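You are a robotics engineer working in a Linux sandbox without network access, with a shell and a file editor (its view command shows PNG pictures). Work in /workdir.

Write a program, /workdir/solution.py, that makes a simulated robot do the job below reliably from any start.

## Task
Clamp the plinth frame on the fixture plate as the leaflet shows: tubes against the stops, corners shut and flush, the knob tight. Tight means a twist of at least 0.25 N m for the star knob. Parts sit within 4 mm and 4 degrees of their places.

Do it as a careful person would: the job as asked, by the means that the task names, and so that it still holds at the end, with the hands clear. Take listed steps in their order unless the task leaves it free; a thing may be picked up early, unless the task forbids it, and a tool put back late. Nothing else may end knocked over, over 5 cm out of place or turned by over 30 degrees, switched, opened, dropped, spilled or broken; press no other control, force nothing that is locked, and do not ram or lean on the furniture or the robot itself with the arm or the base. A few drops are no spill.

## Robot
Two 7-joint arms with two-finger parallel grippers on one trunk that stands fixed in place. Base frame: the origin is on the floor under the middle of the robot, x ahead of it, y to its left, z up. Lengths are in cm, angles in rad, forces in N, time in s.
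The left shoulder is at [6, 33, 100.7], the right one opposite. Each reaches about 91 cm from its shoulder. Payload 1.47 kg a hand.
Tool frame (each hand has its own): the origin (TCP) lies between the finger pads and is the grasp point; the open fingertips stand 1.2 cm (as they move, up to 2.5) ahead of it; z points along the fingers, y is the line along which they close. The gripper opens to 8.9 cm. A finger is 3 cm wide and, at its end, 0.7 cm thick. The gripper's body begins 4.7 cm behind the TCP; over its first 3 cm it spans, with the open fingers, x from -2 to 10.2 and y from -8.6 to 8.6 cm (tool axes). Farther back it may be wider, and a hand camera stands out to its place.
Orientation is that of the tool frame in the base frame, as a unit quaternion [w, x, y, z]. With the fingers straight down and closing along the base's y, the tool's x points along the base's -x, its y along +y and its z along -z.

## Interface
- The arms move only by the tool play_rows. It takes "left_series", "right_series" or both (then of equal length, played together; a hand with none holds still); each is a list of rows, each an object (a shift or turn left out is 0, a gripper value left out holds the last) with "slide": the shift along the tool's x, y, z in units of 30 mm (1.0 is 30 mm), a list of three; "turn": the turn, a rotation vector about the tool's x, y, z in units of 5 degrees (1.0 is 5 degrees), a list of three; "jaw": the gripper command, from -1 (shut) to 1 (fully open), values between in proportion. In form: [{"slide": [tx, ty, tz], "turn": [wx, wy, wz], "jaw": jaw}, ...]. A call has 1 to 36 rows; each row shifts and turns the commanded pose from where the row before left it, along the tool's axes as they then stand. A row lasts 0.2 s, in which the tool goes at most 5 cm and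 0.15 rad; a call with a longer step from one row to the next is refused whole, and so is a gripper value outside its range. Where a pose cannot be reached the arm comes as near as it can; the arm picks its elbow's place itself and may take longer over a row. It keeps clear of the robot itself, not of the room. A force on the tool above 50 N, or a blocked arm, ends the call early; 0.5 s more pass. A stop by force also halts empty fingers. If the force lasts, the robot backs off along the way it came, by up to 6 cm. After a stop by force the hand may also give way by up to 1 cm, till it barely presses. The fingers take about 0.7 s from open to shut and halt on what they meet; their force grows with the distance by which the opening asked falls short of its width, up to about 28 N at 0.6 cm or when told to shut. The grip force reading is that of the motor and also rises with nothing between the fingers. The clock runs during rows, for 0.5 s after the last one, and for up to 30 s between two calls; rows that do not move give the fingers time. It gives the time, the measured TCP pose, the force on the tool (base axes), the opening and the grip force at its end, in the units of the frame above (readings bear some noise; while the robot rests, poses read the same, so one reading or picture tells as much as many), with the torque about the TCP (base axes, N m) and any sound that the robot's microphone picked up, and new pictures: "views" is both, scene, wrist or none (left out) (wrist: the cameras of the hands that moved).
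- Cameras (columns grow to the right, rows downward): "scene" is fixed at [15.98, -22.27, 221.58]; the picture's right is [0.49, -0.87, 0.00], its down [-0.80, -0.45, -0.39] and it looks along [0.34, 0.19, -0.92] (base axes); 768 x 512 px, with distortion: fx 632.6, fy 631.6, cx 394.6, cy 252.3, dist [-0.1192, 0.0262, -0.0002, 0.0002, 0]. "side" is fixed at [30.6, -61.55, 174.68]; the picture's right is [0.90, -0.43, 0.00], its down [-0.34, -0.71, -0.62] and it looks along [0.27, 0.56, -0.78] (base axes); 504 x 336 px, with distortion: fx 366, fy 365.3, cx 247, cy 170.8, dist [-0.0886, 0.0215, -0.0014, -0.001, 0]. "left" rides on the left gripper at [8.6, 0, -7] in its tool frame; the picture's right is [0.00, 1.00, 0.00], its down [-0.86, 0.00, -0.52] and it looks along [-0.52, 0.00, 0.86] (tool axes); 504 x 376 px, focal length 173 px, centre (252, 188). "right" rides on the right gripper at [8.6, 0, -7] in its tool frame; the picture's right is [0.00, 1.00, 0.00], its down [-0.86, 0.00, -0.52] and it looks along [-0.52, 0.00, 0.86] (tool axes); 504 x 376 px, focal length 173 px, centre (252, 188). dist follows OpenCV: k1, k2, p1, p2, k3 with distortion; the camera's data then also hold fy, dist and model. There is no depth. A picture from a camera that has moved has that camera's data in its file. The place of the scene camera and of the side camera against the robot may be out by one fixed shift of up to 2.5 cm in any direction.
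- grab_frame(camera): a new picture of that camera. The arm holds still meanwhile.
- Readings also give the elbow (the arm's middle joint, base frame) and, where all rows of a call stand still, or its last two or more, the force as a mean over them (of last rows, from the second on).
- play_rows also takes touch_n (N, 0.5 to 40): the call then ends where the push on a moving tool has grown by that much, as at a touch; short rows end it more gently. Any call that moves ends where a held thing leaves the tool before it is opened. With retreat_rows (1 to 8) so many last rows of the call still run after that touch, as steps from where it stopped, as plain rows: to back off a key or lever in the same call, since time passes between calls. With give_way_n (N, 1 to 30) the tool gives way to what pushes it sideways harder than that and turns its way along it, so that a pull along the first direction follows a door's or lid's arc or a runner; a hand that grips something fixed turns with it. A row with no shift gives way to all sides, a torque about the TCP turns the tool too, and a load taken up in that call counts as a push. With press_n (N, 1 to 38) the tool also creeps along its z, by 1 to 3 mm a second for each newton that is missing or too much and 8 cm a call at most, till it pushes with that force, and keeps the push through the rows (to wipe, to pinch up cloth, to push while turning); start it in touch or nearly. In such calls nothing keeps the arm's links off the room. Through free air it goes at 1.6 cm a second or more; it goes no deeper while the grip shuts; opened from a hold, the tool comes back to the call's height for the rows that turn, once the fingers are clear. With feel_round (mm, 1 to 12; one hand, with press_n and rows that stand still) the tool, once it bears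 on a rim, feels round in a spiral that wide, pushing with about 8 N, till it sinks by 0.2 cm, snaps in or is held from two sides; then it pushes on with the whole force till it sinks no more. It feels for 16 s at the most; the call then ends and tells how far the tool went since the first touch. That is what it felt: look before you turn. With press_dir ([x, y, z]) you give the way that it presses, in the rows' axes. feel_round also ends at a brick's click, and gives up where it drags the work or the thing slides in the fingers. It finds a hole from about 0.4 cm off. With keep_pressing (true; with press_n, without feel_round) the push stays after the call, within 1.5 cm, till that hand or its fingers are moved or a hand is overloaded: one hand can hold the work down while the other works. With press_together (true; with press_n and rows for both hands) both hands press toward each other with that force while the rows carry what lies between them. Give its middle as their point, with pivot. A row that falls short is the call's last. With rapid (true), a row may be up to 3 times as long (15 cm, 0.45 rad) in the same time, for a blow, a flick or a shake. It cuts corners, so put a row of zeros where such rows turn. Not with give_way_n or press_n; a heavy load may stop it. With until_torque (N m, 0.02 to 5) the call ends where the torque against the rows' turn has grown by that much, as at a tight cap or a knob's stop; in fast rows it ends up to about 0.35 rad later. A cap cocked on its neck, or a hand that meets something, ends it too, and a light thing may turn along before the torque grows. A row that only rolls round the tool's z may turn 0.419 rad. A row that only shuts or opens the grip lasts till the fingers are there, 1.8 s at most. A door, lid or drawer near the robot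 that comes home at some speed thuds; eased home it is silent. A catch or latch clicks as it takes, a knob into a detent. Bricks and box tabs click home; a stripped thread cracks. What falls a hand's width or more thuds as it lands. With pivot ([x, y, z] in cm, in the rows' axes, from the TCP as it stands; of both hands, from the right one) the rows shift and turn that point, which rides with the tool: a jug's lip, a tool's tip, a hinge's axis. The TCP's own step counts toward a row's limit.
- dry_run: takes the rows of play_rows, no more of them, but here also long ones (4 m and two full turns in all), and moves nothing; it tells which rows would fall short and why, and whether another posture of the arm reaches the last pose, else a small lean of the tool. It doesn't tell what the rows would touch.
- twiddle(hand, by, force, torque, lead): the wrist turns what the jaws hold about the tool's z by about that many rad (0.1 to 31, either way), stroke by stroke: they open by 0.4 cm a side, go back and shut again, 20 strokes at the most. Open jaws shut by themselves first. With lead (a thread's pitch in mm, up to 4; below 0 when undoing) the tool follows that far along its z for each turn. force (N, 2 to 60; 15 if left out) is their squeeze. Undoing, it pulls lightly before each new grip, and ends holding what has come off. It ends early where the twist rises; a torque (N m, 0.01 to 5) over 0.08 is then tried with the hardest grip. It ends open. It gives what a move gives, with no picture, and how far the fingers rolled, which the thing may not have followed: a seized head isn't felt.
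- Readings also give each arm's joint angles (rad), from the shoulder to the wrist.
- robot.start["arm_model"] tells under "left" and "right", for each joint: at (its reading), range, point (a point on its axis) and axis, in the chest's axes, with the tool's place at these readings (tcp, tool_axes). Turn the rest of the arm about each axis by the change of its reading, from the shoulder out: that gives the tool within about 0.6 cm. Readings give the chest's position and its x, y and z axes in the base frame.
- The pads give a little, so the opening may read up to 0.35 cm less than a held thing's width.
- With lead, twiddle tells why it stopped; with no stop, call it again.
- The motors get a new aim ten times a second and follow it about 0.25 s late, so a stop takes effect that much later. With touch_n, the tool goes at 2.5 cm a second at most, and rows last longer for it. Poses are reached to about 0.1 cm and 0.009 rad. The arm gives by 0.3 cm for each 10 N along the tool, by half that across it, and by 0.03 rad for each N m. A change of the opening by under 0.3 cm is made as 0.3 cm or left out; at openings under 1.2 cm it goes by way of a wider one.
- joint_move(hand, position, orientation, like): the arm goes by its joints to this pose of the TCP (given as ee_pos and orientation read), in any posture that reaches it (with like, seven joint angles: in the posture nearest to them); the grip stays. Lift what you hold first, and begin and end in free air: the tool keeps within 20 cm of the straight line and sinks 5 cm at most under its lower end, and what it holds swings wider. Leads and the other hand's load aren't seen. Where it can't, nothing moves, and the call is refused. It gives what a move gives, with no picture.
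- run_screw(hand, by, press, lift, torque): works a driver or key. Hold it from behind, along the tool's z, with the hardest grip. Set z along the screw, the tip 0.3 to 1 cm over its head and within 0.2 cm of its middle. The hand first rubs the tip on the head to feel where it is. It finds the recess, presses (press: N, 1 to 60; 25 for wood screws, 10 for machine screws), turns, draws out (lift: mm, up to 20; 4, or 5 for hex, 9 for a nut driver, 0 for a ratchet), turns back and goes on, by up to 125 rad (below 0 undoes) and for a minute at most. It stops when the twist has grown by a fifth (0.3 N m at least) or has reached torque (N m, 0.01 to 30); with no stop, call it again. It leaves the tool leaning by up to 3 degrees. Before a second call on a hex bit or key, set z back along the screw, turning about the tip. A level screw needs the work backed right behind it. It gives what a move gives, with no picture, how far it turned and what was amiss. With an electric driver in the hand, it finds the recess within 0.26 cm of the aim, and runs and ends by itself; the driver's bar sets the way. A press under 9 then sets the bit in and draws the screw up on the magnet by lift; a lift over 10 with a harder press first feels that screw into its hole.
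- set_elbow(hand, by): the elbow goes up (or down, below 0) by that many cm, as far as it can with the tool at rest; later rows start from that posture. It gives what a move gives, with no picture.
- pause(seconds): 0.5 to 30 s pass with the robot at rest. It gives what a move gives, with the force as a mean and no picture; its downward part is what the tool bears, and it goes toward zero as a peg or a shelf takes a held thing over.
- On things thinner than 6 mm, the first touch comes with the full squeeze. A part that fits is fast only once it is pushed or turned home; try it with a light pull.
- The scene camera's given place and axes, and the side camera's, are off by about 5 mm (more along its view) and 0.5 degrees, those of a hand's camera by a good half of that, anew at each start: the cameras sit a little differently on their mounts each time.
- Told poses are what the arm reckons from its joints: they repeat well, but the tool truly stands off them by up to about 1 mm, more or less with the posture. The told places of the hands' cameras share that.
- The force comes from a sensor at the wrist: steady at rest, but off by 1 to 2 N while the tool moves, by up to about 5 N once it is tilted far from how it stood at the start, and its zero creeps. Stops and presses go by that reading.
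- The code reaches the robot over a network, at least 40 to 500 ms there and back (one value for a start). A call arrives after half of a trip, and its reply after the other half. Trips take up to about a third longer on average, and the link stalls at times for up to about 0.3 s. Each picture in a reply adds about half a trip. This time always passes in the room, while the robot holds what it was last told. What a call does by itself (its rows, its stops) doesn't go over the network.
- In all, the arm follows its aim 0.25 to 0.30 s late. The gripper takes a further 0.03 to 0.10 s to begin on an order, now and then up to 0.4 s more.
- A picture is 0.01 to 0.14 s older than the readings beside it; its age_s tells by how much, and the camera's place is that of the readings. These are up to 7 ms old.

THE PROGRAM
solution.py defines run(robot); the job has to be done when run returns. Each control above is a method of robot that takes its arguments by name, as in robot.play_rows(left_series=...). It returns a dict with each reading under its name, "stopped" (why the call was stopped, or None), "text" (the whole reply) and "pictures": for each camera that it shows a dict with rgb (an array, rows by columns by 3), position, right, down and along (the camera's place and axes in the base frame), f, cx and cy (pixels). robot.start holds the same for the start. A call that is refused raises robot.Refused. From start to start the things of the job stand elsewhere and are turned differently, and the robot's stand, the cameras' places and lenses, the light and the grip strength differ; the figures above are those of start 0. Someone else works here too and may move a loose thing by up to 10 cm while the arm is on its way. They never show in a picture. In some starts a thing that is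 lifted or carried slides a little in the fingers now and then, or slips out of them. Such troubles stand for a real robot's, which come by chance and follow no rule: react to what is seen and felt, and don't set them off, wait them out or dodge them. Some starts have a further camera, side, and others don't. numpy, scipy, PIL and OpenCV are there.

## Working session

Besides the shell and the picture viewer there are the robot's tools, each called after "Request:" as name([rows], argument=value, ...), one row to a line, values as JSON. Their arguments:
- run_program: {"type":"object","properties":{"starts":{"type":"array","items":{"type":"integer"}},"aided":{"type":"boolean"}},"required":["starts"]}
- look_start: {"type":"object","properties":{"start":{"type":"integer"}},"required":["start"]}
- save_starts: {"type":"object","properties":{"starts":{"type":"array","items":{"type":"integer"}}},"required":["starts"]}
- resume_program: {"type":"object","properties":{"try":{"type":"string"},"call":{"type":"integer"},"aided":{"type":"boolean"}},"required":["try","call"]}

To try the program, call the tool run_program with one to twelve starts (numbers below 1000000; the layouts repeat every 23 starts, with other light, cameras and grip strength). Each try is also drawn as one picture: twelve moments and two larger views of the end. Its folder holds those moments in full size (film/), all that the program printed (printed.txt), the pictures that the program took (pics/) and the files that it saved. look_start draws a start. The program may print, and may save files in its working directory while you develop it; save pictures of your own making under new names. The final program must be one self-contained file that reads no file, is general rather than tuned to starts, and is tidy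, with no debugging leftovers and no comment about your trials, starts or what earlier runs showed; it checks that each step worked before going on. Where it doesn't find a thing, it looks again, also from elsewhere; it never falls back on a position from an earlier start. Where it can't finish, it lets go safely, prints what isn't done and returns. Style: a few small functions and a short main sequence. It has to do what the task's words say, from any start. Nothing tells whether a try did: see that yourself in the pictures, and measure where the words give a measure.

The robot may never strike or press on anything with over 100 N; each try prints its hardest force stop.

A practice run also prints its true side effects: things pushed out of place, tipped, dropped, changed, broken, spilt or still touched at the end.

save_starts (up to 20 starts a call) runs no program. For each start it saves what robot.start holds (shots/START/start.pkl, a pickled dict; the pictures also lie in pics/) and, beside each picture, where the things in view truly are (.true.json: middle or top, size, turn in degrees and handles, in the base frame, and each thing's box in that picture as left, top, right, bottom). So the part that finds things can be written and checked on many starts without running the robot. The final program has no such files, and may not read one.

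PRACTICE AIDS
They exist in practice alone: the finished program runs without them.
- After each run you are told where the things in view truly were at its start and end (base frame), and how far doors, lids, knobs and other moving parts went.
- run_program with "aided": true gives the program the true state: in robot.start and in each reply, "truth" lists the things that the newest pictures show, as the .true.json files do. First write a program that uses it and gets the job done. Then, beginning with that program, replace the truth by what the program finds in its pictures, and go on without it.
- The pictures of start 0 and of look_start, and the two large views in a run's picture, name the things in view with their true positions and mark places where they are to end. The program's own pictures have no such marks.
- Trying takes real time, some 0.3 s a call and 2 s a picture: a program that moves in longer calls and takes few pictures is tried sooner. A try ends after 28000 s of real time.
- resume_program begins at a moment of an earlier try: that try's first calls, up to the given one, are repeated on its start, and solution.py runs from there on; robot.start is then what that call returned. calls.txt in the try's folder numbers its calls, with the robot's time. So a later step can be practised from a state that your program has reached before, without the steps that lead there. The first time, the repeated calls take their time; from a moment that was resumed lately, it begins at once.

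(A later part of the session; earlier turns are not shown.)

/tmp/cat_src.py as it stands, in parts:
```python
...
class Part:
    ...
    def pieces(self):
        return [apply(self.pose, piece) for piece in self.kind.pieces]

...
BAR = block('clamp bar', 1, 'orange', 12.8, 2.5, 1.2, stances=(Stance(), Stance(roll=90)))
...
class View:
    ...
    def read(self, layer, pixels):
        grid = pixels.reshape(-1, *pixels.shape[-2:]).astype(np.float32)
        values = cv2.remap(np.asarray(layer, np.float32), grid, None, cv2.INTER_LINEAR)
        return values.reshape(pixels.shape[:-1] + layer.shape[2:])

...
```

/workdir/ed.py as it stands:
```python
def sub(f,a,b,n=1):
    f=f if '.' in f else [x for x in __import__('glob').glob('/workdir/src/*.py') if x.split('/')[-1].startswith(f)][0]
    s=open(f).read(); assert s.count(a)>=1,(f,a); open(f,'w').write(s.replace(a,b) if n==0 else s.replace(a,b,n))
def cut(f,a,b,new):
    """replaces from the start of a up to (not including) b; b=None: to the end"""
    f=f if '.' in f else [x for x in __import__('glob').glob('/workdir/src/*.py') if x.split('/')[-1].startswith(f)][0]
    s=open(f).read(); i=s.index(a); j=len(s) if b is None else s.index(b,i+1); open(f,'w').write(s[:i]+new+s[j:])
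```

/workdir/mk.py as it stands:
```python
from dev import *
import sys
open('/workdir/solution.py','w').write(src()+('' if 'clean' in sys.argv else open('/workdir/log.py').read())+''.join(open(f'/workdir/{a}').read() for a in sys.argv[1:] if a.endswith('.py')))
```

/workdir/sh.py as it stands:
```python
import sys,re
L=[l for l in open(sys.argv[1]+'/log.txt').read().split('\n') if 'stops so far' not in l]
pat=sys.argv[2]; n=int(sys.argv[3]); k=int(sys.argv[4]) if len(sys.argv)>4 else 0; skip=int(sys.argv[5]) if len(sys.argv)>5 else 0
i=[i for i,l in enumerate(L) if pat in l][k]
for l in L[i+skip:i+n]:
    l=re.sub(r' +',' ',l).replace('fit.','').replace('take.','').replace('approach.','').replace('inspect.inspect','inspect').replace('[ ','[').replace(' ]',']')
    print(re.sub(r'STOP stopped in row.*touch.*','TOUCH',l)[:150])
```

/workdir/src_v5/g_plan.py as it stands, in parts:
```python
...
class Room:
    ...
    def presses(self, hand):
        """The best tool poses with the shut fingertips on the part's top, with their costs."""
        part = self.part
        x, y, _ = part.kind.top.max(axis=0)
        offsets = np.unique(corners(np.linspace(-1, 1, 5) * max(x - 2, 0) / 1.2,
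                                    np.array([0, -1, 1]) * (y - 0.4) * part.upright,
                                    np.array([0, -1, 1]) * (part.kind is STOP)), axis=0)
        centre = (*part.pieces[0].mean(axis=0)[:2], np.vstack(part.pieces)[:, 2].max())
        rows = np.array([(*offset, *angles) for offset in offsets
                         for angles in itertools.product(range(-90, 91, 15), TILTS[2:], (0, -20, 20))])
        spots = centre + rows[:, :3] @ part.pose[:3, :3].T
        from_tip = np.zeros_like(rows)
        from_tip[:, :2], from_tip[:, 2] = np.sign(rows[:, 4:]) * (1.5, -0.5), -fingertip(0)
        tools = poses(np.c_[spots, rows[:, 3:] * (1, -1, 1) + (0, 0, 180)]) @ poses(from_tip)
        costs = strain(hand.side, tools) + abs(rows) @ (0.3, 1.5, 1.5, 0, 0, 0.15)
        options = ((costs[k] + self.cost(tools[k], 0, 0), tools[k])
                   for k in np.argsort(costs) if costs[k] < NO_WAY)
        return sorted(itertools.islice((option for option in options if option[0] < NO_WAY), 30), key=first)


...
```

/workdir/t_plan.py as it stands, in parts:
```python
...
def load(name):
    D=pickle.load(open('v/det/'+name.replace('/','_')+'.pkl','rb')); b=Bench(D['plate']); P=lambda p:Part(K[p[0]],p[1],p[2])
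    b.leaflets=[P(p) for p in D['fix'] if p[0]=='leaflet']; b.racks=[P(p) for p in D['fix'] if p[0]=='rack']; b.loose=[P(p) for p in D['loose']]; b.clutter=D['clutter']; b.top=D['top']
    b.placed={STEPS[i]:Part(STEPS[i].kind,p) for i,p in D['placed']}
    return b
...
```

Request:
run_program(starts=[123,124,125,126,127,128,129,130], aided=true)

```text
start 123: the program ran to its end; ended at 1185 s after 463 calls; force stops 0; side effects: none; picture: runs/031_start123/film.png
truly, at the start (base frame, cm): locating stop middle [69.2, -20.7, 76.9], turned -90.0 degrees; locating stop middle [70.3, -14.7, 76.5], turned -166.0 degrees; locating stop middle [77.8, -31.6, 76.5], turned -1.0 degrees; locating stop middle [81.8, -26.8, 76.5], turned 65.0 degrees; long tube middle [53.6, 24.3, 75.0], turned -171.0 degrees; short tube middle [60.5, 40.5, 75.0], turned -2.0 degrees; short tube middle [84.7, 37.7, 75.0], turned 125.0 degrees; long tube middle [58.2, 31.9, 75.0], turned 6.0 degrees; clamp bar middle [59.6, -13.4, 74.6], turned 134.0 degrees; star knob middle [45.3, -18.1, 75.3], turned 3.0 degrees; square stop rack middle [72.0, -23.5, 75.2], turned -90.0 degrees
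truly, at the end (base frame, cm): locating stop middle [69.0, 13.5, 78.5], turned -85.0 degrees; locating stop middle [69.0, -1.5, 78.5], turned -153.0 degrees; locating stop middle [64.0, -6.5, 78.5], turned -4.0 degrees; locating stop middle [64.0, 18.5, 78.5], turned 89.0 degrees; long tube middle [56.5, 6.1, 79.0], turned 90.0 degrees; short tube middle [61.6, 16.3, 79.0], turned 0.0 degrees; short tube middle [61.6, -4.3, 79.0], turned -180.0 degrees; long tube middle [66.8, 6.0, 79.0], turned -90.0 degrees; clamp bar middle [61.6, 5.9, 80.6], turned 90.0 degrees; star knob middle [61.5, 6.0, 82.5], turned 4.0 degrees; ball handle middle [61.5, 47.0, 76.5], turned -90.0 degrees; push cap middle [55.5, 47.5, 74.8], turned -90.0 degrees; angle stop middle [68.5, 46.0, 76.5], turned -90.0 degrees; bending lever middle [60.7, 53.5, 76.2], turned 0.0 degrees; tall stop middle [73.5, 46.0, 77.3], turned -90.0 degrees; short stop rack middle [71.0, 46.0, 75.0], turned -90.0 degrees
Looking again, since the right hand stopped short (the held thing left the tool).
Looking again, since the right hand stopped short (the held thing left the tool).
Looking again, since the short tube is no longer where it was.
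The frame is clamped.

start 124: the program ran to its end; ended at 960 s after 341 calls; force stops 0; side effects: none; picture: runs/031_start124/film.png
truly, at the start (base frame, cm): locating stop middle [67.4, -22.7, 76.9], turned -76.0 degrees; locating stop middle [73.3, -11.8, 76.5], turned -13.0 degrees; locating stop middle [68.8, -28.1, 76.9], turned -76.0 degrees; locating stop middle [90.4, -19.3, 76.5], turned 177.0 degrees; long tube middle [62.2, 24.4, 75.0], turned 5.0 degrees; short tube middle [57.5, 38.2, 75.0], turned 91.0 degrees; short tube middle [92.9, 32.6, 75.0], turned -35.0 degrees; long tube middle [59.2, 31.1, 75.0], turned -2.0 degrees; clamp bar middle [53.1, -12.7, 74.6], turned 74.0 degrees; star knob middle [53.8, -24.7, 75.3], turned 18.0 degrees; push cap middle [55.5, 47.5, 74.8], turned -90.0 degrees; ball handle middle [61.5, 47.0, 76.5], turned -90.0 degrees
truly, at the end (base frame, cm): locating stop middle [69.0, 13.5, 78.5], turned -61.0 degrees; locating stop middle [64.0, 18.5, 78.5], turned 76.0 degrees; locating stop middle [69.0, -1.5, 78.5], turned -47.0 degrees; locating stop middle [64.0, -6.5, 78.5], turned 169.0 degrees; long tube middle [56.4, 6.0, 79.0], turned -90.0 degrees; short tube middle [61.6, 16.3, 79.0], turned 0.0 degrees; short tube middle [61.6, -4.3, 79.0], turned 0.0 degrees; long tube middle [66.8, 6.0, 79.0], turned -90.0 degrees; clamp bar middle [61.6, 6.0, 80.6], turned 90.0 degrees; star knob middle [61.5, 6.0, 82.5], turned 11.0 degrees; ball handle middle [61.5, 47.0, 76.5], turned -90.0 degrees; push cap middle [55.5, 47.5, 74.8], turned -90.0 degrees; angle stop middle [68.5, 46.0, 76.5], turned -90.0 degrees; bending lever middle [60.7, 53.5, 76.2], turned 0.0 degrees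; tall stop middle [73.5, 46.0, 77.3], turned -90.0 degrees; short stop rack middle [71.0, 46.0, 75.0], turned -90.0 degrees
Looking again, since the long tube is no longer where it was.
The frame is clamped.

start 125: the program ran to its end; ended at 1054 s after 376 calls; force stops 0; side effects: none; picture: runs/031_start125/film.png
truly, at the start (base frame, cm): locating stop middle [72.4, -11.4, 76.5], turned 7.0 degrees; locating stop middle [83.9, -19.1, 76.5], turned 21.0 degrees; locating stop middle [62.7, -26.2, 76.5], turned -106.0 degrees; locating stop middle [76.7, -34.2, 75.2], turned 180.0 degrees; long tube middle [47.5, 25.2, 75.0], turned -177.0 degrees; short tube middle [44.7, 40.1, 75.0], turned 9.0 degrees; short tube middle [76.9, 40.6, 75.0], turned -4.0 degrees; long tube middle [65.9, 32.4, 75.0], turned 5.0 degrees; clamp bar middle [58.2, -13.4, 74.6], turned -64.0 degrees; star knob middle [45.7, -13.0, 75.3], turned -169.0 degrees; push cap middle [55.5, 47.5, 74.8], turned -90.0 degrees; ball handle middle [61.5, 47.0, 76.5], turned -90.0 degrees
truly, at the end (base frame, cm): locating stop middle [69.0, 13.5, 78.5], turned -48.0 degrees; locating stop middle [64.0, 18.5, 78.5], turned 22.0 degrees; locating stop middle [69.0, -1.5, 78.5], turned -86.0 degrees; locating stop middle [64.0, -6.5, 78.5], turned 164.0 degrees; long tube middle [56.5, 5.9, 79.0], turned 90.0 degrees; short tube middle [61.6, 16.3, 79.0], turned 0.0 degrees; short tube middle [61.6, -4.3, 79.0], turned 0.0 degrees; long tube middle [66.8, 5.9, 79.0], turned -90.0 degrees; clamp bar middle [61.5, 6.0, 80.6], turned -90.0 degrees; star knob middle [61.5, 6.0, 82.5], turned -169.0 degrees; ball handle middle [61.5, 47.0, 76.5], turned -90.0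 degrees; push cap middle [55.5, 47.5, 74.8], turned -90.0 degrees; angle stop middle [68.5, 46.0, 76.5], turned -90.0 degrees; bending lever middle [60.7, 53.5, 76.2], turned 0.0 degrees; tall stop middle [73.5, 46.0, 77.3], turned -90.0 degrees; short stop rack middle [71.0, 46.0, 75.0], turned -90.0 degrees
Looking again, since the short tube is no longer where it was.
The frame is clamped.

start 126: the program ran to its end; ended at 931 s after 294 calls; force stops 0; side effects: none; picture: runs/031_start126/film.png
truly, at the start (base frame, cm): locating stop middle [74.5, -8.7, 75.2], turned -26.0 degrees; locating stop middle [85.3, -20.3, 76.5], turned -135.0 degrees; locating stop middle [67.5, -30.1, 76.5], turned 45.0 degrees; locating stop middle [84.1, -28.5, 76.5], turned -143.0 degrees; long tube middle [41.2, 18.7, 75.0], turned -138.0 degrees; short tube middle [54.7, 40.4, 75.0], turned 12.0 degrees; short tube middle [73.0, 35.7, 75.0], turned 2.0 degrees; long tube middle [65.2, 27.8, 75.0], turned -22.0 degrees; clamp bar middle [54.6, -12.3, 74.6], turned -112.0 degrees; star knob middle [53.5, -23.7, 75.3], turned -8.0 degrees; push cap middle [55.5, 47.5, 74.8], turned -90.0 degrees; ball handle middle [61.5, 47.0, 76.5], turned -90.0 degrees
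truly, at the end (base frame, cm): locating stop middle [64.0, -6.5, 78.5], turned -71.0 degrees; locating stop middle [64.0, 18.5, 78.5], turned -117.0 degrees; locating stop middle [69.0, -1.5, 78.5], turned 68.0 degrees; locating stop middle [69.0, 13.5, 78.5], turned -117.0 degrees; long tube middle [56.4, 6.0, 79.0], turned -90.0 degrees; short tube middle [61.6, 16.3, 79.0], turned 0.0 degrees; short tube middle [61.6, -4.3, 79.0], turned 0.0 degrees; long tube middle [66.8, 6.0, 79.0], turned -90.0 degrees; clamp bar middle [61.5, 5.9, 80.6], turned -90.0 degrees; star knob middle [61.5, 6.0, 82.5], turned 3.0 degrees; ball handle middle [61.5, 47.0, 76.5], turned -90.0 degrees; push cap middle [55.5, 47.5, 74.8], turned -90.0 degrees; angle stop middle [68.5, 46.0, 76.5], turned -90.0 degrees; bending lever middle [60.7, 53.5, 76.2], turned 0.0 degrees; tall stop middle [73.5, 46.0, 77.3], turned -90.0 degrees; short stop rack middle [71.0, 46.0, 75.0], turned -90.0 degrees
The frame is clamped.

start 127: the program ran to its end; ended at 1045 s after 354 calls; force stops 0; side effects: none; picture: runs/031_start127/film.png
truly, at the start (base frame, cm): locating stop middle [67.6, -12.9, 76.9], turned -93.0 degrees; locating stop middle [73.2, -13.2, 76.9], turned -93.0 degrees; locating stop middle [68.6, -33.9, 76.5], turned 6.0 degrees; locating stop middle [71.9, -24.6, 76.5], turned -128.0 degrees; long tube middle [54.1, 26.7, 75.0], turned -173.0 degrees; short tube middle [46.0, 35.3, 75.0], turned -99.0 degrees; short tube middle [82.4, 33.6, 75.0], turned -109.0 degrees; long tube middle [65.0, 32.0, 75.0], turned 0.0 degrees; clamp bar middle [44.8, -7.3, 74.6], turned 174.0 degrees; star knob middle [60.4, -27.1, 75.3], turned -177.0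 degrees; square stop rack middle [70.2, -15.8, 75.2], turned -93.0 degrees; ball handle middle [61.5, 47.0, 76.5], turned -90.0 degrees; push cap middle [55.5, 47.5, 74.8], turned -90.0 degrees
truly, at the end (base frame, cm): locating stop middle [69.0, 13.5, 78.5], turned -45.0 degrees; locating stop middle [64.0, -6.5, 78.5], turned -79.0 degrees; locating stop middle [69.0, -1.5, 78.5], turned 68.0 degrees; locating stop middle [64.0, 18.5, 78.5], turned -89.0 degrees; long tube middle [66.8, 6.1, 79.0], turned 90.0 degrees; short tube middle [61.6, 16.2, 79.0], turned -180.0 degrees; short tube middle [61.6, -4.3, 79.0], turned -180.0 degrees; long tube middle [56.4, 6.0, 79.0], turned -90.0 degrees; clamp bar middle [61.4, 6.1, 80.6], turned -90.0 degrees; star knob middle [61.5, 6.0, 82.5], turned -179.0 degrees; ball handle middle [61.5, 47.0, 76.5], turned -90.0 degrees; push cap middle [55.5, 47.5, 74.8], turned -90.0 degrees; angle stop middle [68.5, 46.0, 76.5], turned -90.0 degrees; bending lever middle [60.7, 53.5, 76.2], turned 0.0 degrees; tall stop middle [73.5, 46.0, 77.3], turned -90.0 degrees; short stop rack middle [71.0, 46.0, 75.0], turned -90.0 degrees
Looking again, since the back right stop did not go home.
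The frame is clamped.

start 128: the program ran to its end; ended at 1069 s after 382 calls; force stops 0; side effects: none; picture: runs/031_start128/film.png
truly, at the start (base frame, cm): locating stop middle [74.6, -22.1, 76.9], turned -88.0 degrees; locating stop middle [88.0, -20.7, 75.3], turned 91.0 degrees; locating stop middle [69.2, -18.8, 76.5], turned 89.0 degrees; locating stop middle [77.4, -34.4, 75.3], turned 177.0 degrees; long tube middle [60.2, 27.0, 75.0], turned 7.0 degrees; short tube middle [51.5, 40.0, 75.0], turned 164.0 degrees; short tube middle [77.8, 33.2, 75.0], turned -125.0 degrees; long tube middle [57.0, 32.6, 75.0], turned 2.0 degrees; clamp bar middle [45.5, -22.6, 74.6], turned -146.0 degrees; star knob middle [61.6, -25.7, 75.3], turned -64.0 degrees; push cap middle [55.5, 47.5, 74.8], turned -90.0 degrees; ball handle middle [61.5, 47.0, 76.5], turned -90.0 degrees
truly, at the end (base frame, cm): locating stop middle [69.0, -1.5, 78.5], turned -69.0 degrees; locating stop middle [64.0, -6.5, 78.5], turned -92.0 degrees; locating stop middle [69.0, 13.5, 78.5], turned 114.0 degrees; locating stop middle [64.0, 18.5, 78.5], turned -145.0 degrees; long tube middle [56.4, 6.1, 79.0], turned -90.0 degrees; short tube middle [61.6, 16.3, 79.0], turned -180.0 degrees; short tube middle [61.6, -4.3, 79.0], turned -180.0 degrees; long tube middle [66.8, 6.0, 79.0], turned -90.0 degrees; clamp bar middle [61.4, 6.1, 80.6], turned -90.0 degrees; star knob middle [61.5, 6.0, 82.5], turned -51.0 degrees; ball handle middle [61.5, 47.0, 76.5], turned -90.0 degrees; push cap middle [55.5, 47.5, 74.8], turned -90.0 degrees; angle stop middle [68.5, 46.0, 76.5], turned -90.0 degrees; bending lever middle [60.7, 53.5, 76.2], turned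 0.0 degrees; tall stop middle [73.5, 46.0, 77.3], turned -90.0 degrees; short stop rack middle [71.0, 46.0, 75.0], turned -90.0 degrees
The frame is clamped.

start 129: the program ran to its end; ended at 1814 s after 695 calls; force stops 0; side effects: jig bar on the floor; picture: runs/031_start129/film.png
truly, at the start (base frame, cm): locating stop middle [72.6, -13.4, 76.5], turned -24.0 degrees; locating stop middle [74.8, -20.7, 76.9], turned -90.0 degrees; locating stop middle [66.5, -31.7, 76.5], turned 135.0 degrees; locating stop middle [81.1, -27.3, 75.2], turned 102.0 degrees; long tube middle [56.4, 24.5, 75.0], turned -171.0 degrees; short tube middle [44.2, 36.5, 75.0], turned 50.0 degrees; short tube middle [68.0, 35.9, 75.0], turned 12.0 degrees; long tube middle [71.5, 30.8, 75.0], turned -2.0 degrees; clamp bar middle [84.7, -25.5, 74.6], turned -172.0 degrees; star knob middle [60.4, -21.1, 75.3], turned -162.0 degrees
truly, at the end (base frame, cm): locating stop middle [64.0, 18.5, 78.5], turned 139.0 degrees; locating stop middle [69.0, -1.5, 78.5], turned -69.0 degrees; locating stop middle [69.0, 13.5, 78.5], turned 161.0 degrees; locating stop middle [64.0, -6.5, 78.5], turned 129.0 degrees; long tube middle [56.5, 6.0, 79.0], turned 90.0 degrees; short tube middle [61.6, -4.3, 79.0], turned 0.0 degrees; short tube middle [61.6, 16.3, 79.0], turned 0.0 degrees; long tube middle [66.8, 6.0, 79.0], turned -90.0 degrees; clamp bar middle [48.0, -75.1, 0.6], turned 132.0 degrees; star knob middle [60.4, -21.1, 75.3], turned -162.0 degrees; ball handle middle [61.5, 47.0, 76.5], turned -90.0 degrees; push cap middle [55.5, 47.5, 74.8], turned -90.0 degrees; angle stop middle [68.5, 46.0, 76.5], turned -90.0 degrees; bending lever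 middle [60.7, 53.5, 76.2], turned 0.0 degrees; tall stop middle [73.5, 46.0, 77.3], turned -90.0 degrees; short stop rack middle [71.0, 46.0, 75.0], turned -90.0 degrees
Looking again, since the left stop did not go home.
Looking again, since the right hand stopped short (the held thing left the tool).
Looking again, since the left hand stopped short (the held thing left the tool).
Looking again, since the fingers missed the clamp bar.
Looking again, since no clamp bar was found.
Looking again, since no clamp bar was found.
Looking again, since no clamp bar was found.
Looking again, since no clamp bar was found.
Looking again, since no clamp bar was found.
Looking again, since no clamp bar was found.
Looking again, since no clamp bar was found.
Looking again, since no clamp bar was found.
Looking again, since no clamp bar was found.
Looking again, since no clamp bar was found.

start 130: the program ran to its end; ended at 837 s after 302 calls; force stops 0; side effects: none; picture: runs/031_start130/film.png
truly, at the start (base frame, cm): locating stop middle [60.8, -14.8, 76.5], turned 179.0 degrees; locating stop middle [80.4, -23.8, 76.5], turned -31.0 degrees; locating stop middle [68.6, -32.9, 76.5], turned 100.0 degrees; locating stop middle [80.4, -33.9, 76.5], turned 132.0 degrees; long tube middle [62.0, 25.6, 75.0], turned -4.0 degrees; short tube middle [54.8, 37.6, 75.0], turned 32.0 degrees; short tube middle [68.7, 38.9, 75.0], turned 19.0 degrees; long tube middle [66.6, 31.8, 75.0], turned 1.0 degrees; clamp bar middle [63.1, -28.1, 74.6], turned -8.0 degrees; star knob middle [54.8, -23.9, 75.3], turned -82.0 degrees
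truly, at the end (base frame, cm): locating stop middle [69.0, 13.5, 78.5], turned -159.0 degrees; locating stop middle [64.0, 18.5, 78.5], turned 9.0 degrees; locating stop middle [69.0, -1.5, 78.5], turned 135.0 degrees; locating stop middle [64.0, -6.5, 78.5], turned 160.0 degrees; long tube middle [56.5, 6.0, 79.0], turned -90.0 degrees; short tube middle [61.6, -4.3, 79.0], turned 0.0 degrees; short tube middle [61.6, 16.3, 79.0], turned 0.0 degrees; long tube middle [66.8, 5.9, 79.0], turned -90.0 degrees; clamp bar middle [61.4, 6.0, 80.6], turned -90.0 degrees; star knob middle [61.5, 6.0, 82.5], turned -115.0 degrees; ball handle middle [61.5, 47.0, 76.5], turned -90.0 degrees; push cap middle [55.5, 47.5, 74.8], turned -90.0 degrees; angle stop middle [68.5, 46.0, 76.5], turned -90.0 degrees; bending lever middle [60.7, 53.5, 76.2], turned 0.0 degrees; tall stop middle [73.5, 46.0, 77.3], turned -90.0 degrees; short stop rack middle [71.0, 46.0, 75.0], turned -90.0 degrees
Looking again, since the fingers missed the short tube.
The frame is clamped.
```

```bash
cd /workdir; grep -n "^==\|Looking" runs/031_start129/log.txt | cut -c1-130 | head -32; python3 - <<'E'
L=[l for l in open('/workdir/runs/031_start129/log.txt').read().split('\n') if 'stops so far' not in l]
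i=[k for k,l in enumerate(L) if l.startswith('==') and 'clamp bar' in l][0]
j=[k for k,l in enumerate(L) if 'no clamp bar' in l][0]
import re
for l in L[i:j]:
    if l.startswith('STOCK'): l='STOCK '+' | '.join(p for p in l.split(' | ') if 'bar' in p)
    if 'survey.inspect' in l or 'ERRS' in l: continue
    print(re.sub(' +',' ',l)[:170])
E
```

```text
6:== fit locating stop back right stop cost 0.2 right at [ 74.2 -20.7  79.5] [ 9. 10. -0.] w2.5
24:== fit locating stop back left stop cost 1.5 right at [ 65.6 -31.7  79.3] [ 5. 20. -0.] w2.5
42:== fit locating stop left stop cost 1.3 right at [ 71.5 -13.6  79.3] [13. 20. -0.] w2.5
56:Looking again, since the left stop did not go home.
58:Looking again, since the right hand stopped short (the held thing left the tool).
65:== fit locating stop left stop cost 6.2 left at [39.9  0.2 77.4] [-140.  -33.   -0.] w2.5
75:Looking again, since the left hand stopped short (the held thing left the tool).
82:== fit locating stop left stop cost 5.8 left at [45.1  3.9 77.2] [-108.  -33.   -0.] w2.5
102:== set_aside locating stop  cost 10.6 right at [ 80.8 -27.2  77.2] [14. 30. -0.] w2.5
121:== fit locating stop right stop cost 5.6 right at [45.5  0.5 77.4] [ 90. -33.   0.] w2.5
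140:== fit long tube back tube cost 0.9 left at [71.  30.8 77.1] [-3. 10. -0.] w2.0
159:== fit short tube left tube cost 0.5 left at [65.8 35.5 76.8] [12. -0. -0.] w2.0
177:== mend short tube left tube cost 0.1 left at [59.6 15.7 80.9] [-0. -0. -0.] w2.0
191:== fit short tube right tube cost 0.8 left at [42.8 34.9 76.8] [50. -0. -0.] w2.0
209:== mend short tube right tube cost 0.1 right at [59.5 -3.3 80.9] [-0. -0. -0.] w2.0
223:== fit long tube front tube cost 1.7 left at [57.6 24.7 76.8] [ 9. -0. -0.] w2.0
242:== set_aside clamp bar  cost 9.1 right at [ 83.8 -26.4  77.2] [53. 30. -0.] w6.5
251:Looking again, since the fingers missed the clamp bar.
258:== drag clamp bar  cost 23.8 right at [ 92.9 -25.7  77.8] [-0. 57. -0.] w0.0
277:Looking again, since no clamp bar was found.
284:Looking again, since no clamp bar was found.
291:Looking again, since no clamp bar was found.
298:Looking again, since no clamp bar was found.
305:Looking again, since no clamp bar was found.
312:Looking again, since no clamp bar was found.
319:Looking again, since no clamp bar was found.
326:Looking again, since no clamp bar was found.
334:Looking again, since no clamp bar was found.
341:Looking again, since no clamp bar was found.
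== set_aside clamp bar cost 9.1 right at [ 83.8 -26.4 77.2] [53. 30. -0.] w6.5
 [933] r set_aside.take.approach.grip [ 56.01 -42.03 96.97] [0.3 0. 0.1] F[-1.1 0.1 -0.7] w7.66
 [938] r set_aside.take.approach.travel [ 82.89 -27.39 83.75] [53.6 30.1 0.1] F[-1. -0.2 -0.5] w7.66
 SEEN sight clamp bar score 0.95 moved 0.17 err [-0.02 0.08 0. ] 0.4 tilt 0
 [940] r set_aside.take.approach.go [ 83.94 -26.33 80.46] [53.8 30. -0. ] F[-0.7 0.2 -0.2] w7.66
 SEEN sight clamp bar score 0.97 moved 0.03 err [0.01 0.08 0. ] 0.3 tilt 0
 [943] r set_aside.take.pick_up [ 83.9 -26.33 77.19] [53.6 30.1 0.1] F[-0.9 -0.1 0.3] w7.66
 [946] r set_aside.take.pick_up.grip [ 83.9 -26.31 77.19] [53.6 30.1 0.1] F[-0.8 -0.1 0.3] w0.0
 [947] r set_aside.take.pick_up.grip [ 83.9 -26.31 77.2 ] [53.6 30.1 0.1] F[-0.6 0.2 0.1] w7.66
Looking again, since the fingers missed the clamp bar.
 LOWSCORE clamp bar 0.00
 LOWSCORE clamp bar 0.00
STOCK clamp bar [ 94.1 -25.7 74. ] 0.77
== drag clamp bar cost 23.8 right at [ 92.9 -25.7 77.8] [-0. 57. -0.] w0.0
 [1034] r drag.approach.grip [ 55.98 -41.94 97. ] [ 0. -0. -0.1] F[-0.9 -0.5 -0.7] w0.0
 [1039] r drag.approach.travel [ 90.38 -25.81 83.55] [-0.2 57. 0.1] F[-1.5 -0.1 -0.1] w0.0
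 SEEN sight clamp bar score 0.93 moved 0.05 err [-0.15 0.05 0. ] 0.8 tilt 0
 [1041] r drag.approach.go [ 92.89 -25.84 81.03] [-0.2 56.9 0.1] F[-0.8 0.3 -0.7] w0.0
 SEEN sight clamp bar score 0.92 moved 0.11 err [-0.04 0.07 0. ] 0.7 tilt 0
 [1043] r drag.go [ 92.91 -25.8 78.68] [ 0.2 57. 0.2] F[-1. 0. -0.1] w0.0
 [1045] r drag.touch [ 92.89 -25.79 77.68] [ 0.3 56.9 -0. ] F[-1.1 -0.5 -0.3] w0.0 STOP touch
 [1047] r drag [ 93.05 -25.66 77.68] [ 0.3 57.4 0.3] F[-4.3 -0.9 6. ] w0.0
 [1051] r drag [ 83.27 -25.58 77.52] [ 0.2 57.8 0.2] F[2. 0.3 6.4] w0.0
 [1053] r drag.go [ 82.9 -25.65 79.56] [-0. 56.9 0.5] F[-1. 0.2 -3.5] w0.0
 [1054] r drag.go [ 83.34 -25.6 80.64] [ 0.5 57.6 -0.4] F[-1.3 0.1 -3.8] w0.0
 TEXT ['heard: thud, thud, thud']
 LOWSCORE clamp bar 0.00
 LOWSCORE clamp bar 0.00
STOCK 
```

```bash
cd /workdir/runs/031_start129 && ls | grep -v pkl; ls film | head -20; ls *drag*; grep -n " 10[45][0-9]\.\| 10[45][0-9] " calls.txt | cut -c1-260 | head -20; head -3 calls.txt | cut -c1-200
```

```text
calls.txt
film
film.png
log.txt
pics
printed.txt
solution.py
00_0s.png
01_44s.png
02_125s.png
03_179s.png
04_261s.png
05_390s.png
06_640s.png
07_876s.png
08_1090s.png
09_1287s.png
10_1604s.png
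11_1814s.png
097_r_drag.approach.sight.pkl
098_r_drag.approach.sight.pkl
383:383 1041.2 s play_rows
384:384 1041.6 s grab_frame
385:385 1043.2 s play_rows
386:386 1045.3 s play_rows
387:387 1046.9 s play_rows
388:388 1051.0 s play_rows
389:389 1052.7 s play_rows
390:390 1054.3 s play_rows
391:391 1059.0 s play_rows
1 3.5 s joint_move
2 4.6 s play_rows
3 7.5 s play_rows
```

```bash
cd /workdir && cat resume.py; cat lp.py | head -30; python3 - <<'E'
import pickle,cv2,numpy as np,glob
fs=sorted(glob.glob('/workdir/runs/031_start129/*.pkl'))
ims=[]
for f in fs:
    n=int(f.split('/')[-1][:3])
    if n in (97,98):
        D=pickle.load(open(f,'rb')); ims.append(cv2.imdecode(D['pic']['rgb'],1)); print([t for t in D['truth'] if t['name']=='clamp bar'])
cv2.imwrite('/workdir/v/c.png',np.hstack(ims))
E
```

```text
# ================= development: goes on from a moment of an earlier try
_Bench=Bench
_work=work
def _gb(hand,_f=get_bearings):
    _H.setdefault('hands',[]).append(hand); return _f(hand)
get_bearings=_gb
def Bench(plate):
    b=_Bench(plate); h=_H['hands'][0]; inspect(b,h,10); h.rest(); return b
from dev import *
def loadview(f,g):
    d=pickle.load(open(f,'rb')); pic=dict(d['pic']); pic['rgb']=cv2.imdecode(pic['rgb'],1)[...,::-1].copy()
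    v=g['View'](pic,d['tool'],d['opening'],d['mount'])
    if d['wood'] is not None: v.sort_colours(d['wood'])
    return v,d
if __name__=='__main__':
    import sys
    out,cols,sc=sys.argv[1],int(sys.argv[2]),float(sys.argv[3]); ims=[]
    for f in sys.argv[4:]:
        im=cv2.imdecode(pickle.load(open(f,'rb'))['pic']['rgb'],1); im=cv2.resize(im,None,fx=sc,fy=sc,interpolation=cv2.INTER_CUBIC if sc>1 else cv2.INTER_AREA)
        cv2.putText(im,f[5:-4][:48],(3,12),0,0.4,(0,255,255),1); ims.append(im)
    while len(ims)%cols: ims.append(ims[0]*0)
    cv2.imwrite(out,np.vstack([np.hstack(ims[i:i+cols]) for i in range(0,len(ims),cols)]))
[{'name': 'clamp bar', 'centre': [94.3, -25.8, 74.6], 'size': [2.5, 12.8, 1.2], 'yaw': 179.0, 'tilt': 0, 'foot_top_z': [74.0, 75.2]}]
[{'name': 'clamp bar', 'centre': [94.3, -25.8, 74.6], 'size': [2.5, 12.8, 1.2], 'yaw': 179.0, 'tilt': 0, 'foot_top_z': [74.0, 75.2]}]
```

View /workdir/v/c.png

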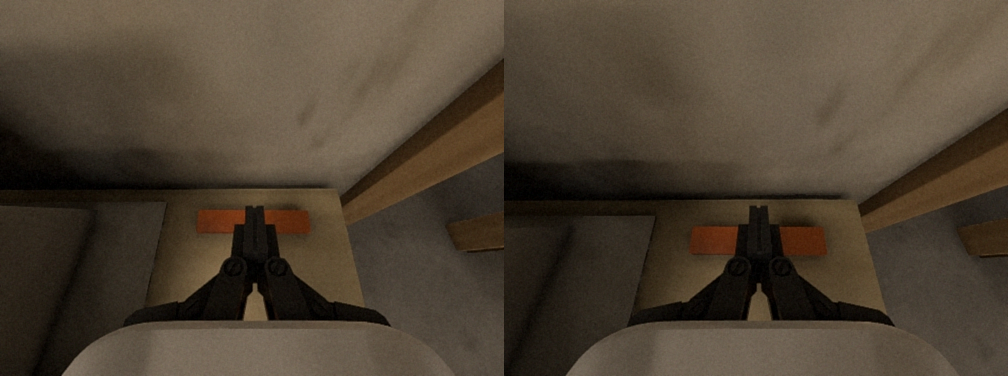

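```bash
cd /workdir && python3 sh.py runs/031_start129 "== fit locating stop left stop" 20 0 3; echo; python3 sh.py runs/031_start127 "== fit" 24 0 3; grep -c "did not go home" runs/02[5-9]*/log.txt runs/03*/log.txt | grep -v ":0"
```

```text
 SEEN sight locating stop score 0.95 moved 0.22 err [-0.04 0.09 0.] 0.0 tilt 0
 [215] r go [71.87 -13.48 82.6] [12.2 20.2 0.] F[-0.2 0.4 0.1] w3.71
 SEEN sight locating stop score 0.96 moved 0.07 err [0.03 0.09 0.] 0.0 tilt 0
 [218] r pick_up [71.86 -13.51 79.34] [12.2 20.2 0.] F[0.2 -0.1 -0.5] w3.71
 [220] r pick_up.grip [71.86 -13.49 79.36] [12.2 20.2 0.] F[-0.1 -0.1 -0.7] w2.48
 [222] r go [71.79 -13.5 82.34] [12.2 20.2 0.] F[0.2 -0.2 -1.8] w2.48
 [226] r carry.travel [63.49 18. 86.47] [44.8 20.9 -0.] F[-0.1 -0.1 -0.5] w2.48
 [228] r go [63.28 17.82 84.04] [44.9 19.4 -0.4] F[0.4 0.2 -1.8] w2.48
 [230] r thread.touch [63.3 17.85 83.37] [44.9 19.4 -0.3] F[0.1 0.4 -0.7] w2.48 STOP touch
 [248] r thread [63.49 18.3 83.07] [45.3 19.8 0.2] F[-2. 1.6 6.6] w2.48
 TEXT ['the right tool went since the first touch: [0.2, 0.44, -0.28]']
Looking again, since the left stop did not go home.
 [251] r put_away.set_down.carry.travel [45.01 5.04 81.69] [45.5 19.4 -0.2] F[-0.1 0. -0.3] w0.1 STOP the held thing left the tool
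Looking again, since the right hand stopped short (the held thing left the tool).
 [279] l survey.inspect.travel [40.85 22.65 93.48] [-25.1 20.1 -0.1] F[0.1 0.1 -0.5] w8.89
 [280] l survey.inspect.grip [40.85 22.64 93.49] [-25.1 20.1 -0.1] F[0.2 0.1 -0.3] w8.89
 LOWSCORE locating stop 0.00

 SEEN sight locating stop score 0.97 moved 0.26 err [0.09 -0.04 0.] 0.0 tilt 0
 [115] r go [68.29 -33.91 82.33] [-2.2 9.8 -0.2] F[-0.1 0.2 0.] w3.69
 SEEN sight locating stop score 0.95 moved 0.12 err [0.2 0. 0.] 0.0 tilt 0
 [118] r pick_up [68.26 -33.84 79.06] [-2.3 9.6 -0.] F[0.2 0.2 0.1] w3.69
 [120] r pick_up.grip [68.26 -33.84 79.08] [-2.3 9.6 -0.] F[0.2 0.2 0.1] w2.47
 [122] r go [68.22 -33.92 82.06] [-2.3 9.6 -0.] F[-0.2 0.1 -1.6] w2.47
 [126] r carry.travel [68.47 -1.7 85.69] [30.3 10. -0.1] F[-0.1 0. -1.6] w2.47
 [127] r go [68.46 -1.65 83.94] [30.2 10. 0.] F[-0.1 0.2 -1.2] w2.47
 [129] r thread.touch [68.47 -1.63 83.04] [30.2 10. 0.] F[0.1 0.3 -1.] w2.47 STOP touch
 [145] r thread [68.55 -2.83 82.78] [30.2 10.6 -0.3] F[0.5 -0.4 7.5] w2.47
 TEXT ['the right tool went since the first touch: [-0.07, -1.28, -0.21]']
Looking again, since the back right stop did not go home.
 [149] r put_away.set_down.carry.travel [44.62 5.79 81.64] [45.2 9. 0.5] F[-0.2 0.3 -1.2] w2.47
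 [152] r put_away.set_down.carry.travel.go [44.99 5.87 82.13] [45.4 10.3 0.] F[-0.2 0.2 -1.3] w2.47
 [158] r put_away.set_down.touch [44.99 5.87 78.81] [45.4 10.4 -0.1] F[0.3 0.4 0.2] w2.47 STOP touch
 [160] r put_away.set_down.let_go.grip [45.01 5.88 78.73] [45.4 10.4 -0.1] F[-0.1 0.3 0.2] w3.59
 [162] r put_away.set_down.let_go.go [44.99 5.86 83.77] [45.4 10.4 -0.1] F[-0.4 0.2 0.2] w3.59
 [187] l survey.inspect.travel [40.81 22.59 93.48] [-24.8 20.1 -0.1] F[0. -0.4 -0.2] w8.89
 [188] l survey.inspect.grip [40.81 22.59 93.48] [-24.8 20.1 -0.1] F[0.1 -0.3 -0.2] w8.89
 LOWSCORE locating stop 0.00
 LOWSCORE locating stop 0.00
runs/025_start14/log.txt:2
runs/029_start114/log.txt:1
runs/030_start119/log.txt:1
runs/031_start127/log.txt:1
runs/031_start129/log.txt:1
```

```bash
cd /workdir && python3 sh.py runs/031_start129 "== fit locating stop left stop" 10 1 5; grep -h -B2 "left the tool" runs/031_start123/log.txt | grep -v "^Looking\|stops so far" | sed 's/  */ /g' | cut -c1-150; grep -h STOCK runs/031_start123/log.txt | sed 's/.*star knob[^|]*|//' | cut -c1-200 | head -4; grep -h "== fit" runs/031_start123/log.txt | head -7
```

```text
 SEEN sight locating stop score 0.98 moved 0.03 err [0.14 0.18 -0.05] 0.0 tilt 90
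 [360] l pick_up [40.03 0.38 77.4] [-140.4 -33.3 -0.1] F[-0.4 -0.5 0.2] w3.67
 [362] l pick_up.grip [40.02 0.39 77.41] [-140.4 -33.3 -0.1] F[-0.2 -0.4 0.] w2.48
 [364] l go [40.03 0.46 80.38] [-140.4 -33.1 -0.1] F[-0.5 -0.2 -1.7] w2.48
 [367] l carry.travel [46.95 6.35 84.12] [-100.6 -4.4 0.2] F[-0.3 -0.1 -0.5] w0.0 STOP the held thing left the tool
 [112] r fit.take.pick_up [ 68.91 -20.87 79.48] [18.5 9.9 0.2] F[ 0.1 -0.2 0.2] w3.68
 [114] r fit.take.pick_up.grip [ 68.91 -20.86 79.5 ] [18.6 9.9 0.2] F[-0.3 -0.2 0.2] w2.48
 [115] r fit.take.go [ 68.91 -20.87 82.54] [18.5 9.9 0.2] F[ 0.1 -0.1 0.1] w0.0 STOP the held thing left the tool
--
 [273] r fit.take.pick_up.grip [ 81. -26.88 79.36] [ 3.3 19.9 -0.2] F[ 0.1 -0.1 0.1] w2.48
 [275] r fit.take.go [ 81. -26.9 82.3] [ 3.3 19.8 -0.2] F[ 0.1 -0.2 -1.6] w2.48
 [276] r fit.carry.travel [ 77.82 -26.84 86.51] [ 3.3 19.8 -0.2] F[ 0.1 -0.3 0. ] w0.0 STOP the held thing left the tool
 locating stop [ 77.8 -31.5  74. ] 0.86 | locating stop [ 81.7 -26.8  74. ] 0.86 | locating stop [ 70.2 -14.7  74. ] 0.84 | locating stop [ 69.2 -20.7  74.4] 0.79
 locating stop [ 77.7 -31.6  74. ] 0.87 | locating stop [ 81.7 -26.8  74. ] 0.86 | locating stop [ 70.2 -14.7  74. ] 0.83 | locating stop [ 69.  -21.7  74.4] 0.78
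 locating stop [ 81.9 -27.2  74. ] 0.84 | locating stop [ 77.8 -31.5  74. ] 0.84
STOCK leaflet [76.7  4.1 74. ] 0.79 | leaflet [76.3 70.  74. ] 0.53 | rack [ 72.2 -24.1  74. ] 0.76 | long tube [53.6 24.3 74. ] 0.82 | short tube [64.  36.7 74. ] 0.80 | short tube [84.7 37.8 74. ] 0
== fit locating stop back right stop cost 0.2 right at [ 68.8 -20.8  79.5] [18. 10. -0.] w2.5
== fit locating stop back right stop cost 0.4 right at [ 70.2 -14.7  79.1] [16. 10. -0.] w2.5
== fit locating stop back left stop cost 1.5 right at [ 68.2 -21.8  79.7] [ 6. 20. -0.] w2.5
== fit locating stop left stop cost 1.4 right at [ 80.8 -26.9  79.3] [ 3. 20. -0.] w2.5
== fit locating stop left stop cost 1.5 right at [ 80.6 -27.6  79.3] [19. 20. -0.] w2.5
== fit locating stop right stop cost 0.8 right at [ 77.  -32.   79.1] [33. 10. -0.] w2.5
== fit long tube back tube cost 0.9 left at [57.8 31.9 77.1] [ 6. 10. -0.] w2.0
```

```bash
cd /workdir && python3 - <<'E'
from ed import *
sub('src/g_plan.py','''        centre = (*part.pieces[0]''','''        if part.kind is BAR:
            offsets = offsets[abs(offsets[:, 0]) > 1.5]  # a fingertip would wedge in its hole
        centre = (*part.pieces[0]''')
E
python3 mk.py resume.py; sed -n 376,381p runs/031_start129/calls.txt
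```

```text
376 1008.5 s play_rows
377 1008.9 s grab_frame
378 1013.0 s play_rows
379 1016.1 s joint_move
380 1033.9 s play_rows
381 1039.0 s play_rows
```

Request:
resume_program(try="031_start129", call=379, aided=true)

```text
start 129: the program ran to its end; ended at 1621 s after 176 calls; force stops 0; side effects: none; picture: runs/032_start129/film.png
truly, at the start (base frame, cm): locating stop middle [72.6, -13.4, 76.5], turned -24.0 degrees; locating stop middle [74.8, -20.7, 76.9], turned -90.0 degrees; locating stop middle [66.5, -31.7, 76.5], turned 135.0 degrees; locating stop middle [81.1, -27.3, 75.2], turned 102.0 degrees; long tube middle [56.4, 24.5, 75.0], turned -171.0 degrees; short tube middle [44.2, 36.5, 75.0], turned 50.0 degrees; short tube middle [68.0, 35.9, 75.0], turned 12.0 degrees; long tube middle [71.5, 30.8, 75.0], turned -2.0 degrees; clamp bar middle [84.7, -25.5, 74.6], turned -172.0 degrees; star knob middle [60.4, -21.1, 75.3], turned -162.0 degrees
truly, at the end (base frame, cm): locating stop middle [64.0, 18.5, 78.5], turned 139.0 degrees; locating stop middle [69.0, -1.5, 78.5], turned -69.0 degrees; locating stop middle [69.0, 13.5, 78.5], turned 161.0 degrees; locating stop middle [64.0, -6.5, 78.5], turned 129.0 degrees; long tube middle [56.4, 6.0, 79.0], turned 90.0 degrees; short tube middle [61.6, -4.3, 79.0], turned 0.0 degrees; short tube middle [61.6, 16.3, 79.0], turned 0.0 degrees; long tube middle [66.8, 6.0, 79.0], turned -90.0 degrees; clamp bar middle [61.6, 6.0, 80.6], turned 90.0 degrees; star knob middle [61.5, 6.0, 82.5], turned -168.0 degrees; ball handle middle [61.5, 47.0, 76.5], turned -90.0 degrees; push cap middle [55.5, 47.5, 74.8], turned -90.0 degrees; angle stop middle [68.5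, 46.0, 76.5], turned -90.0 degrees; bending lever middle [60.7, 53.5, 76.2], turned 0.0 degrees; tall stop middle [73.5, 46.0, 77.3], turned -90.0 degrees; short stop rack middle [71.0, 46.0, 75.0], turned -90.0 degrees
The frame is clamped.
```

```bash
cd /workdir && grep "^==\|drag.go\| drag " runs/032_start129/log.txt | sed 's/  */ /g' | cut -c1-130; grep STOCK runs/032_start129/log.txt | grep -o "clamp bar[^|]*"; python3 mk.py
```

```text
== drag clamp bar cost 23.2 right at [ 92.9 -27.5 77.8] [-0. 57. -0.] w0.0
 [1141] r drag.go [ 92.64 -27.84 78.05] [-0.2 56.6 -0.2] F[-1.8 0.2 -0.6] w0.0
 [1143] r drag.go [ 92.77 -27.48 78.69] [ 0.6 57. -0.8] F[-0.8 -0.2 -0.9] w0.0
 [1147] r drag [ 92.88 -27.42 77.67] [ 0.6 57.5 -0.8] F[-3.6 0.2 6. ] w0.0
 [1151] r drag [ 83.01 -27.45 77.72] [ 0.4 58. -0.8] F[0.6 0.5 6.6] w0.0
 [1153] r drag.go [ 82.8 -27.51 79.9 ] [-0.1 57.6 -0.1] F[-1.1 0.4 -0.9] w0.0
 [1154] r drag.go [ 83.1 -27.5 80.8] [ 0.4 58. -0.8] F[-1.1 0.4 -0.9] w0.0
== set_aside clamp bar cost 7.6 right at [ 84.3 -26.8 77.2] [48. 30. -0.] w4.2
== fit clamp bar clamp bar cost 1.0 left at [ 45.5 -18. 76.7] [-0. -0. -0.] w2.5
== fit star knob star knob cost 0.4 right at [ 60.4 -21. 77.3] [18. -0. -0.] w3.7
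clamp bar [ 94.2 -25.7  74. ] 0.76 
clamp bar [ 85.1 -25.9  74. ] 0.80 
clamp bar [ 45.5 -18.   74. ] 0.82 
```

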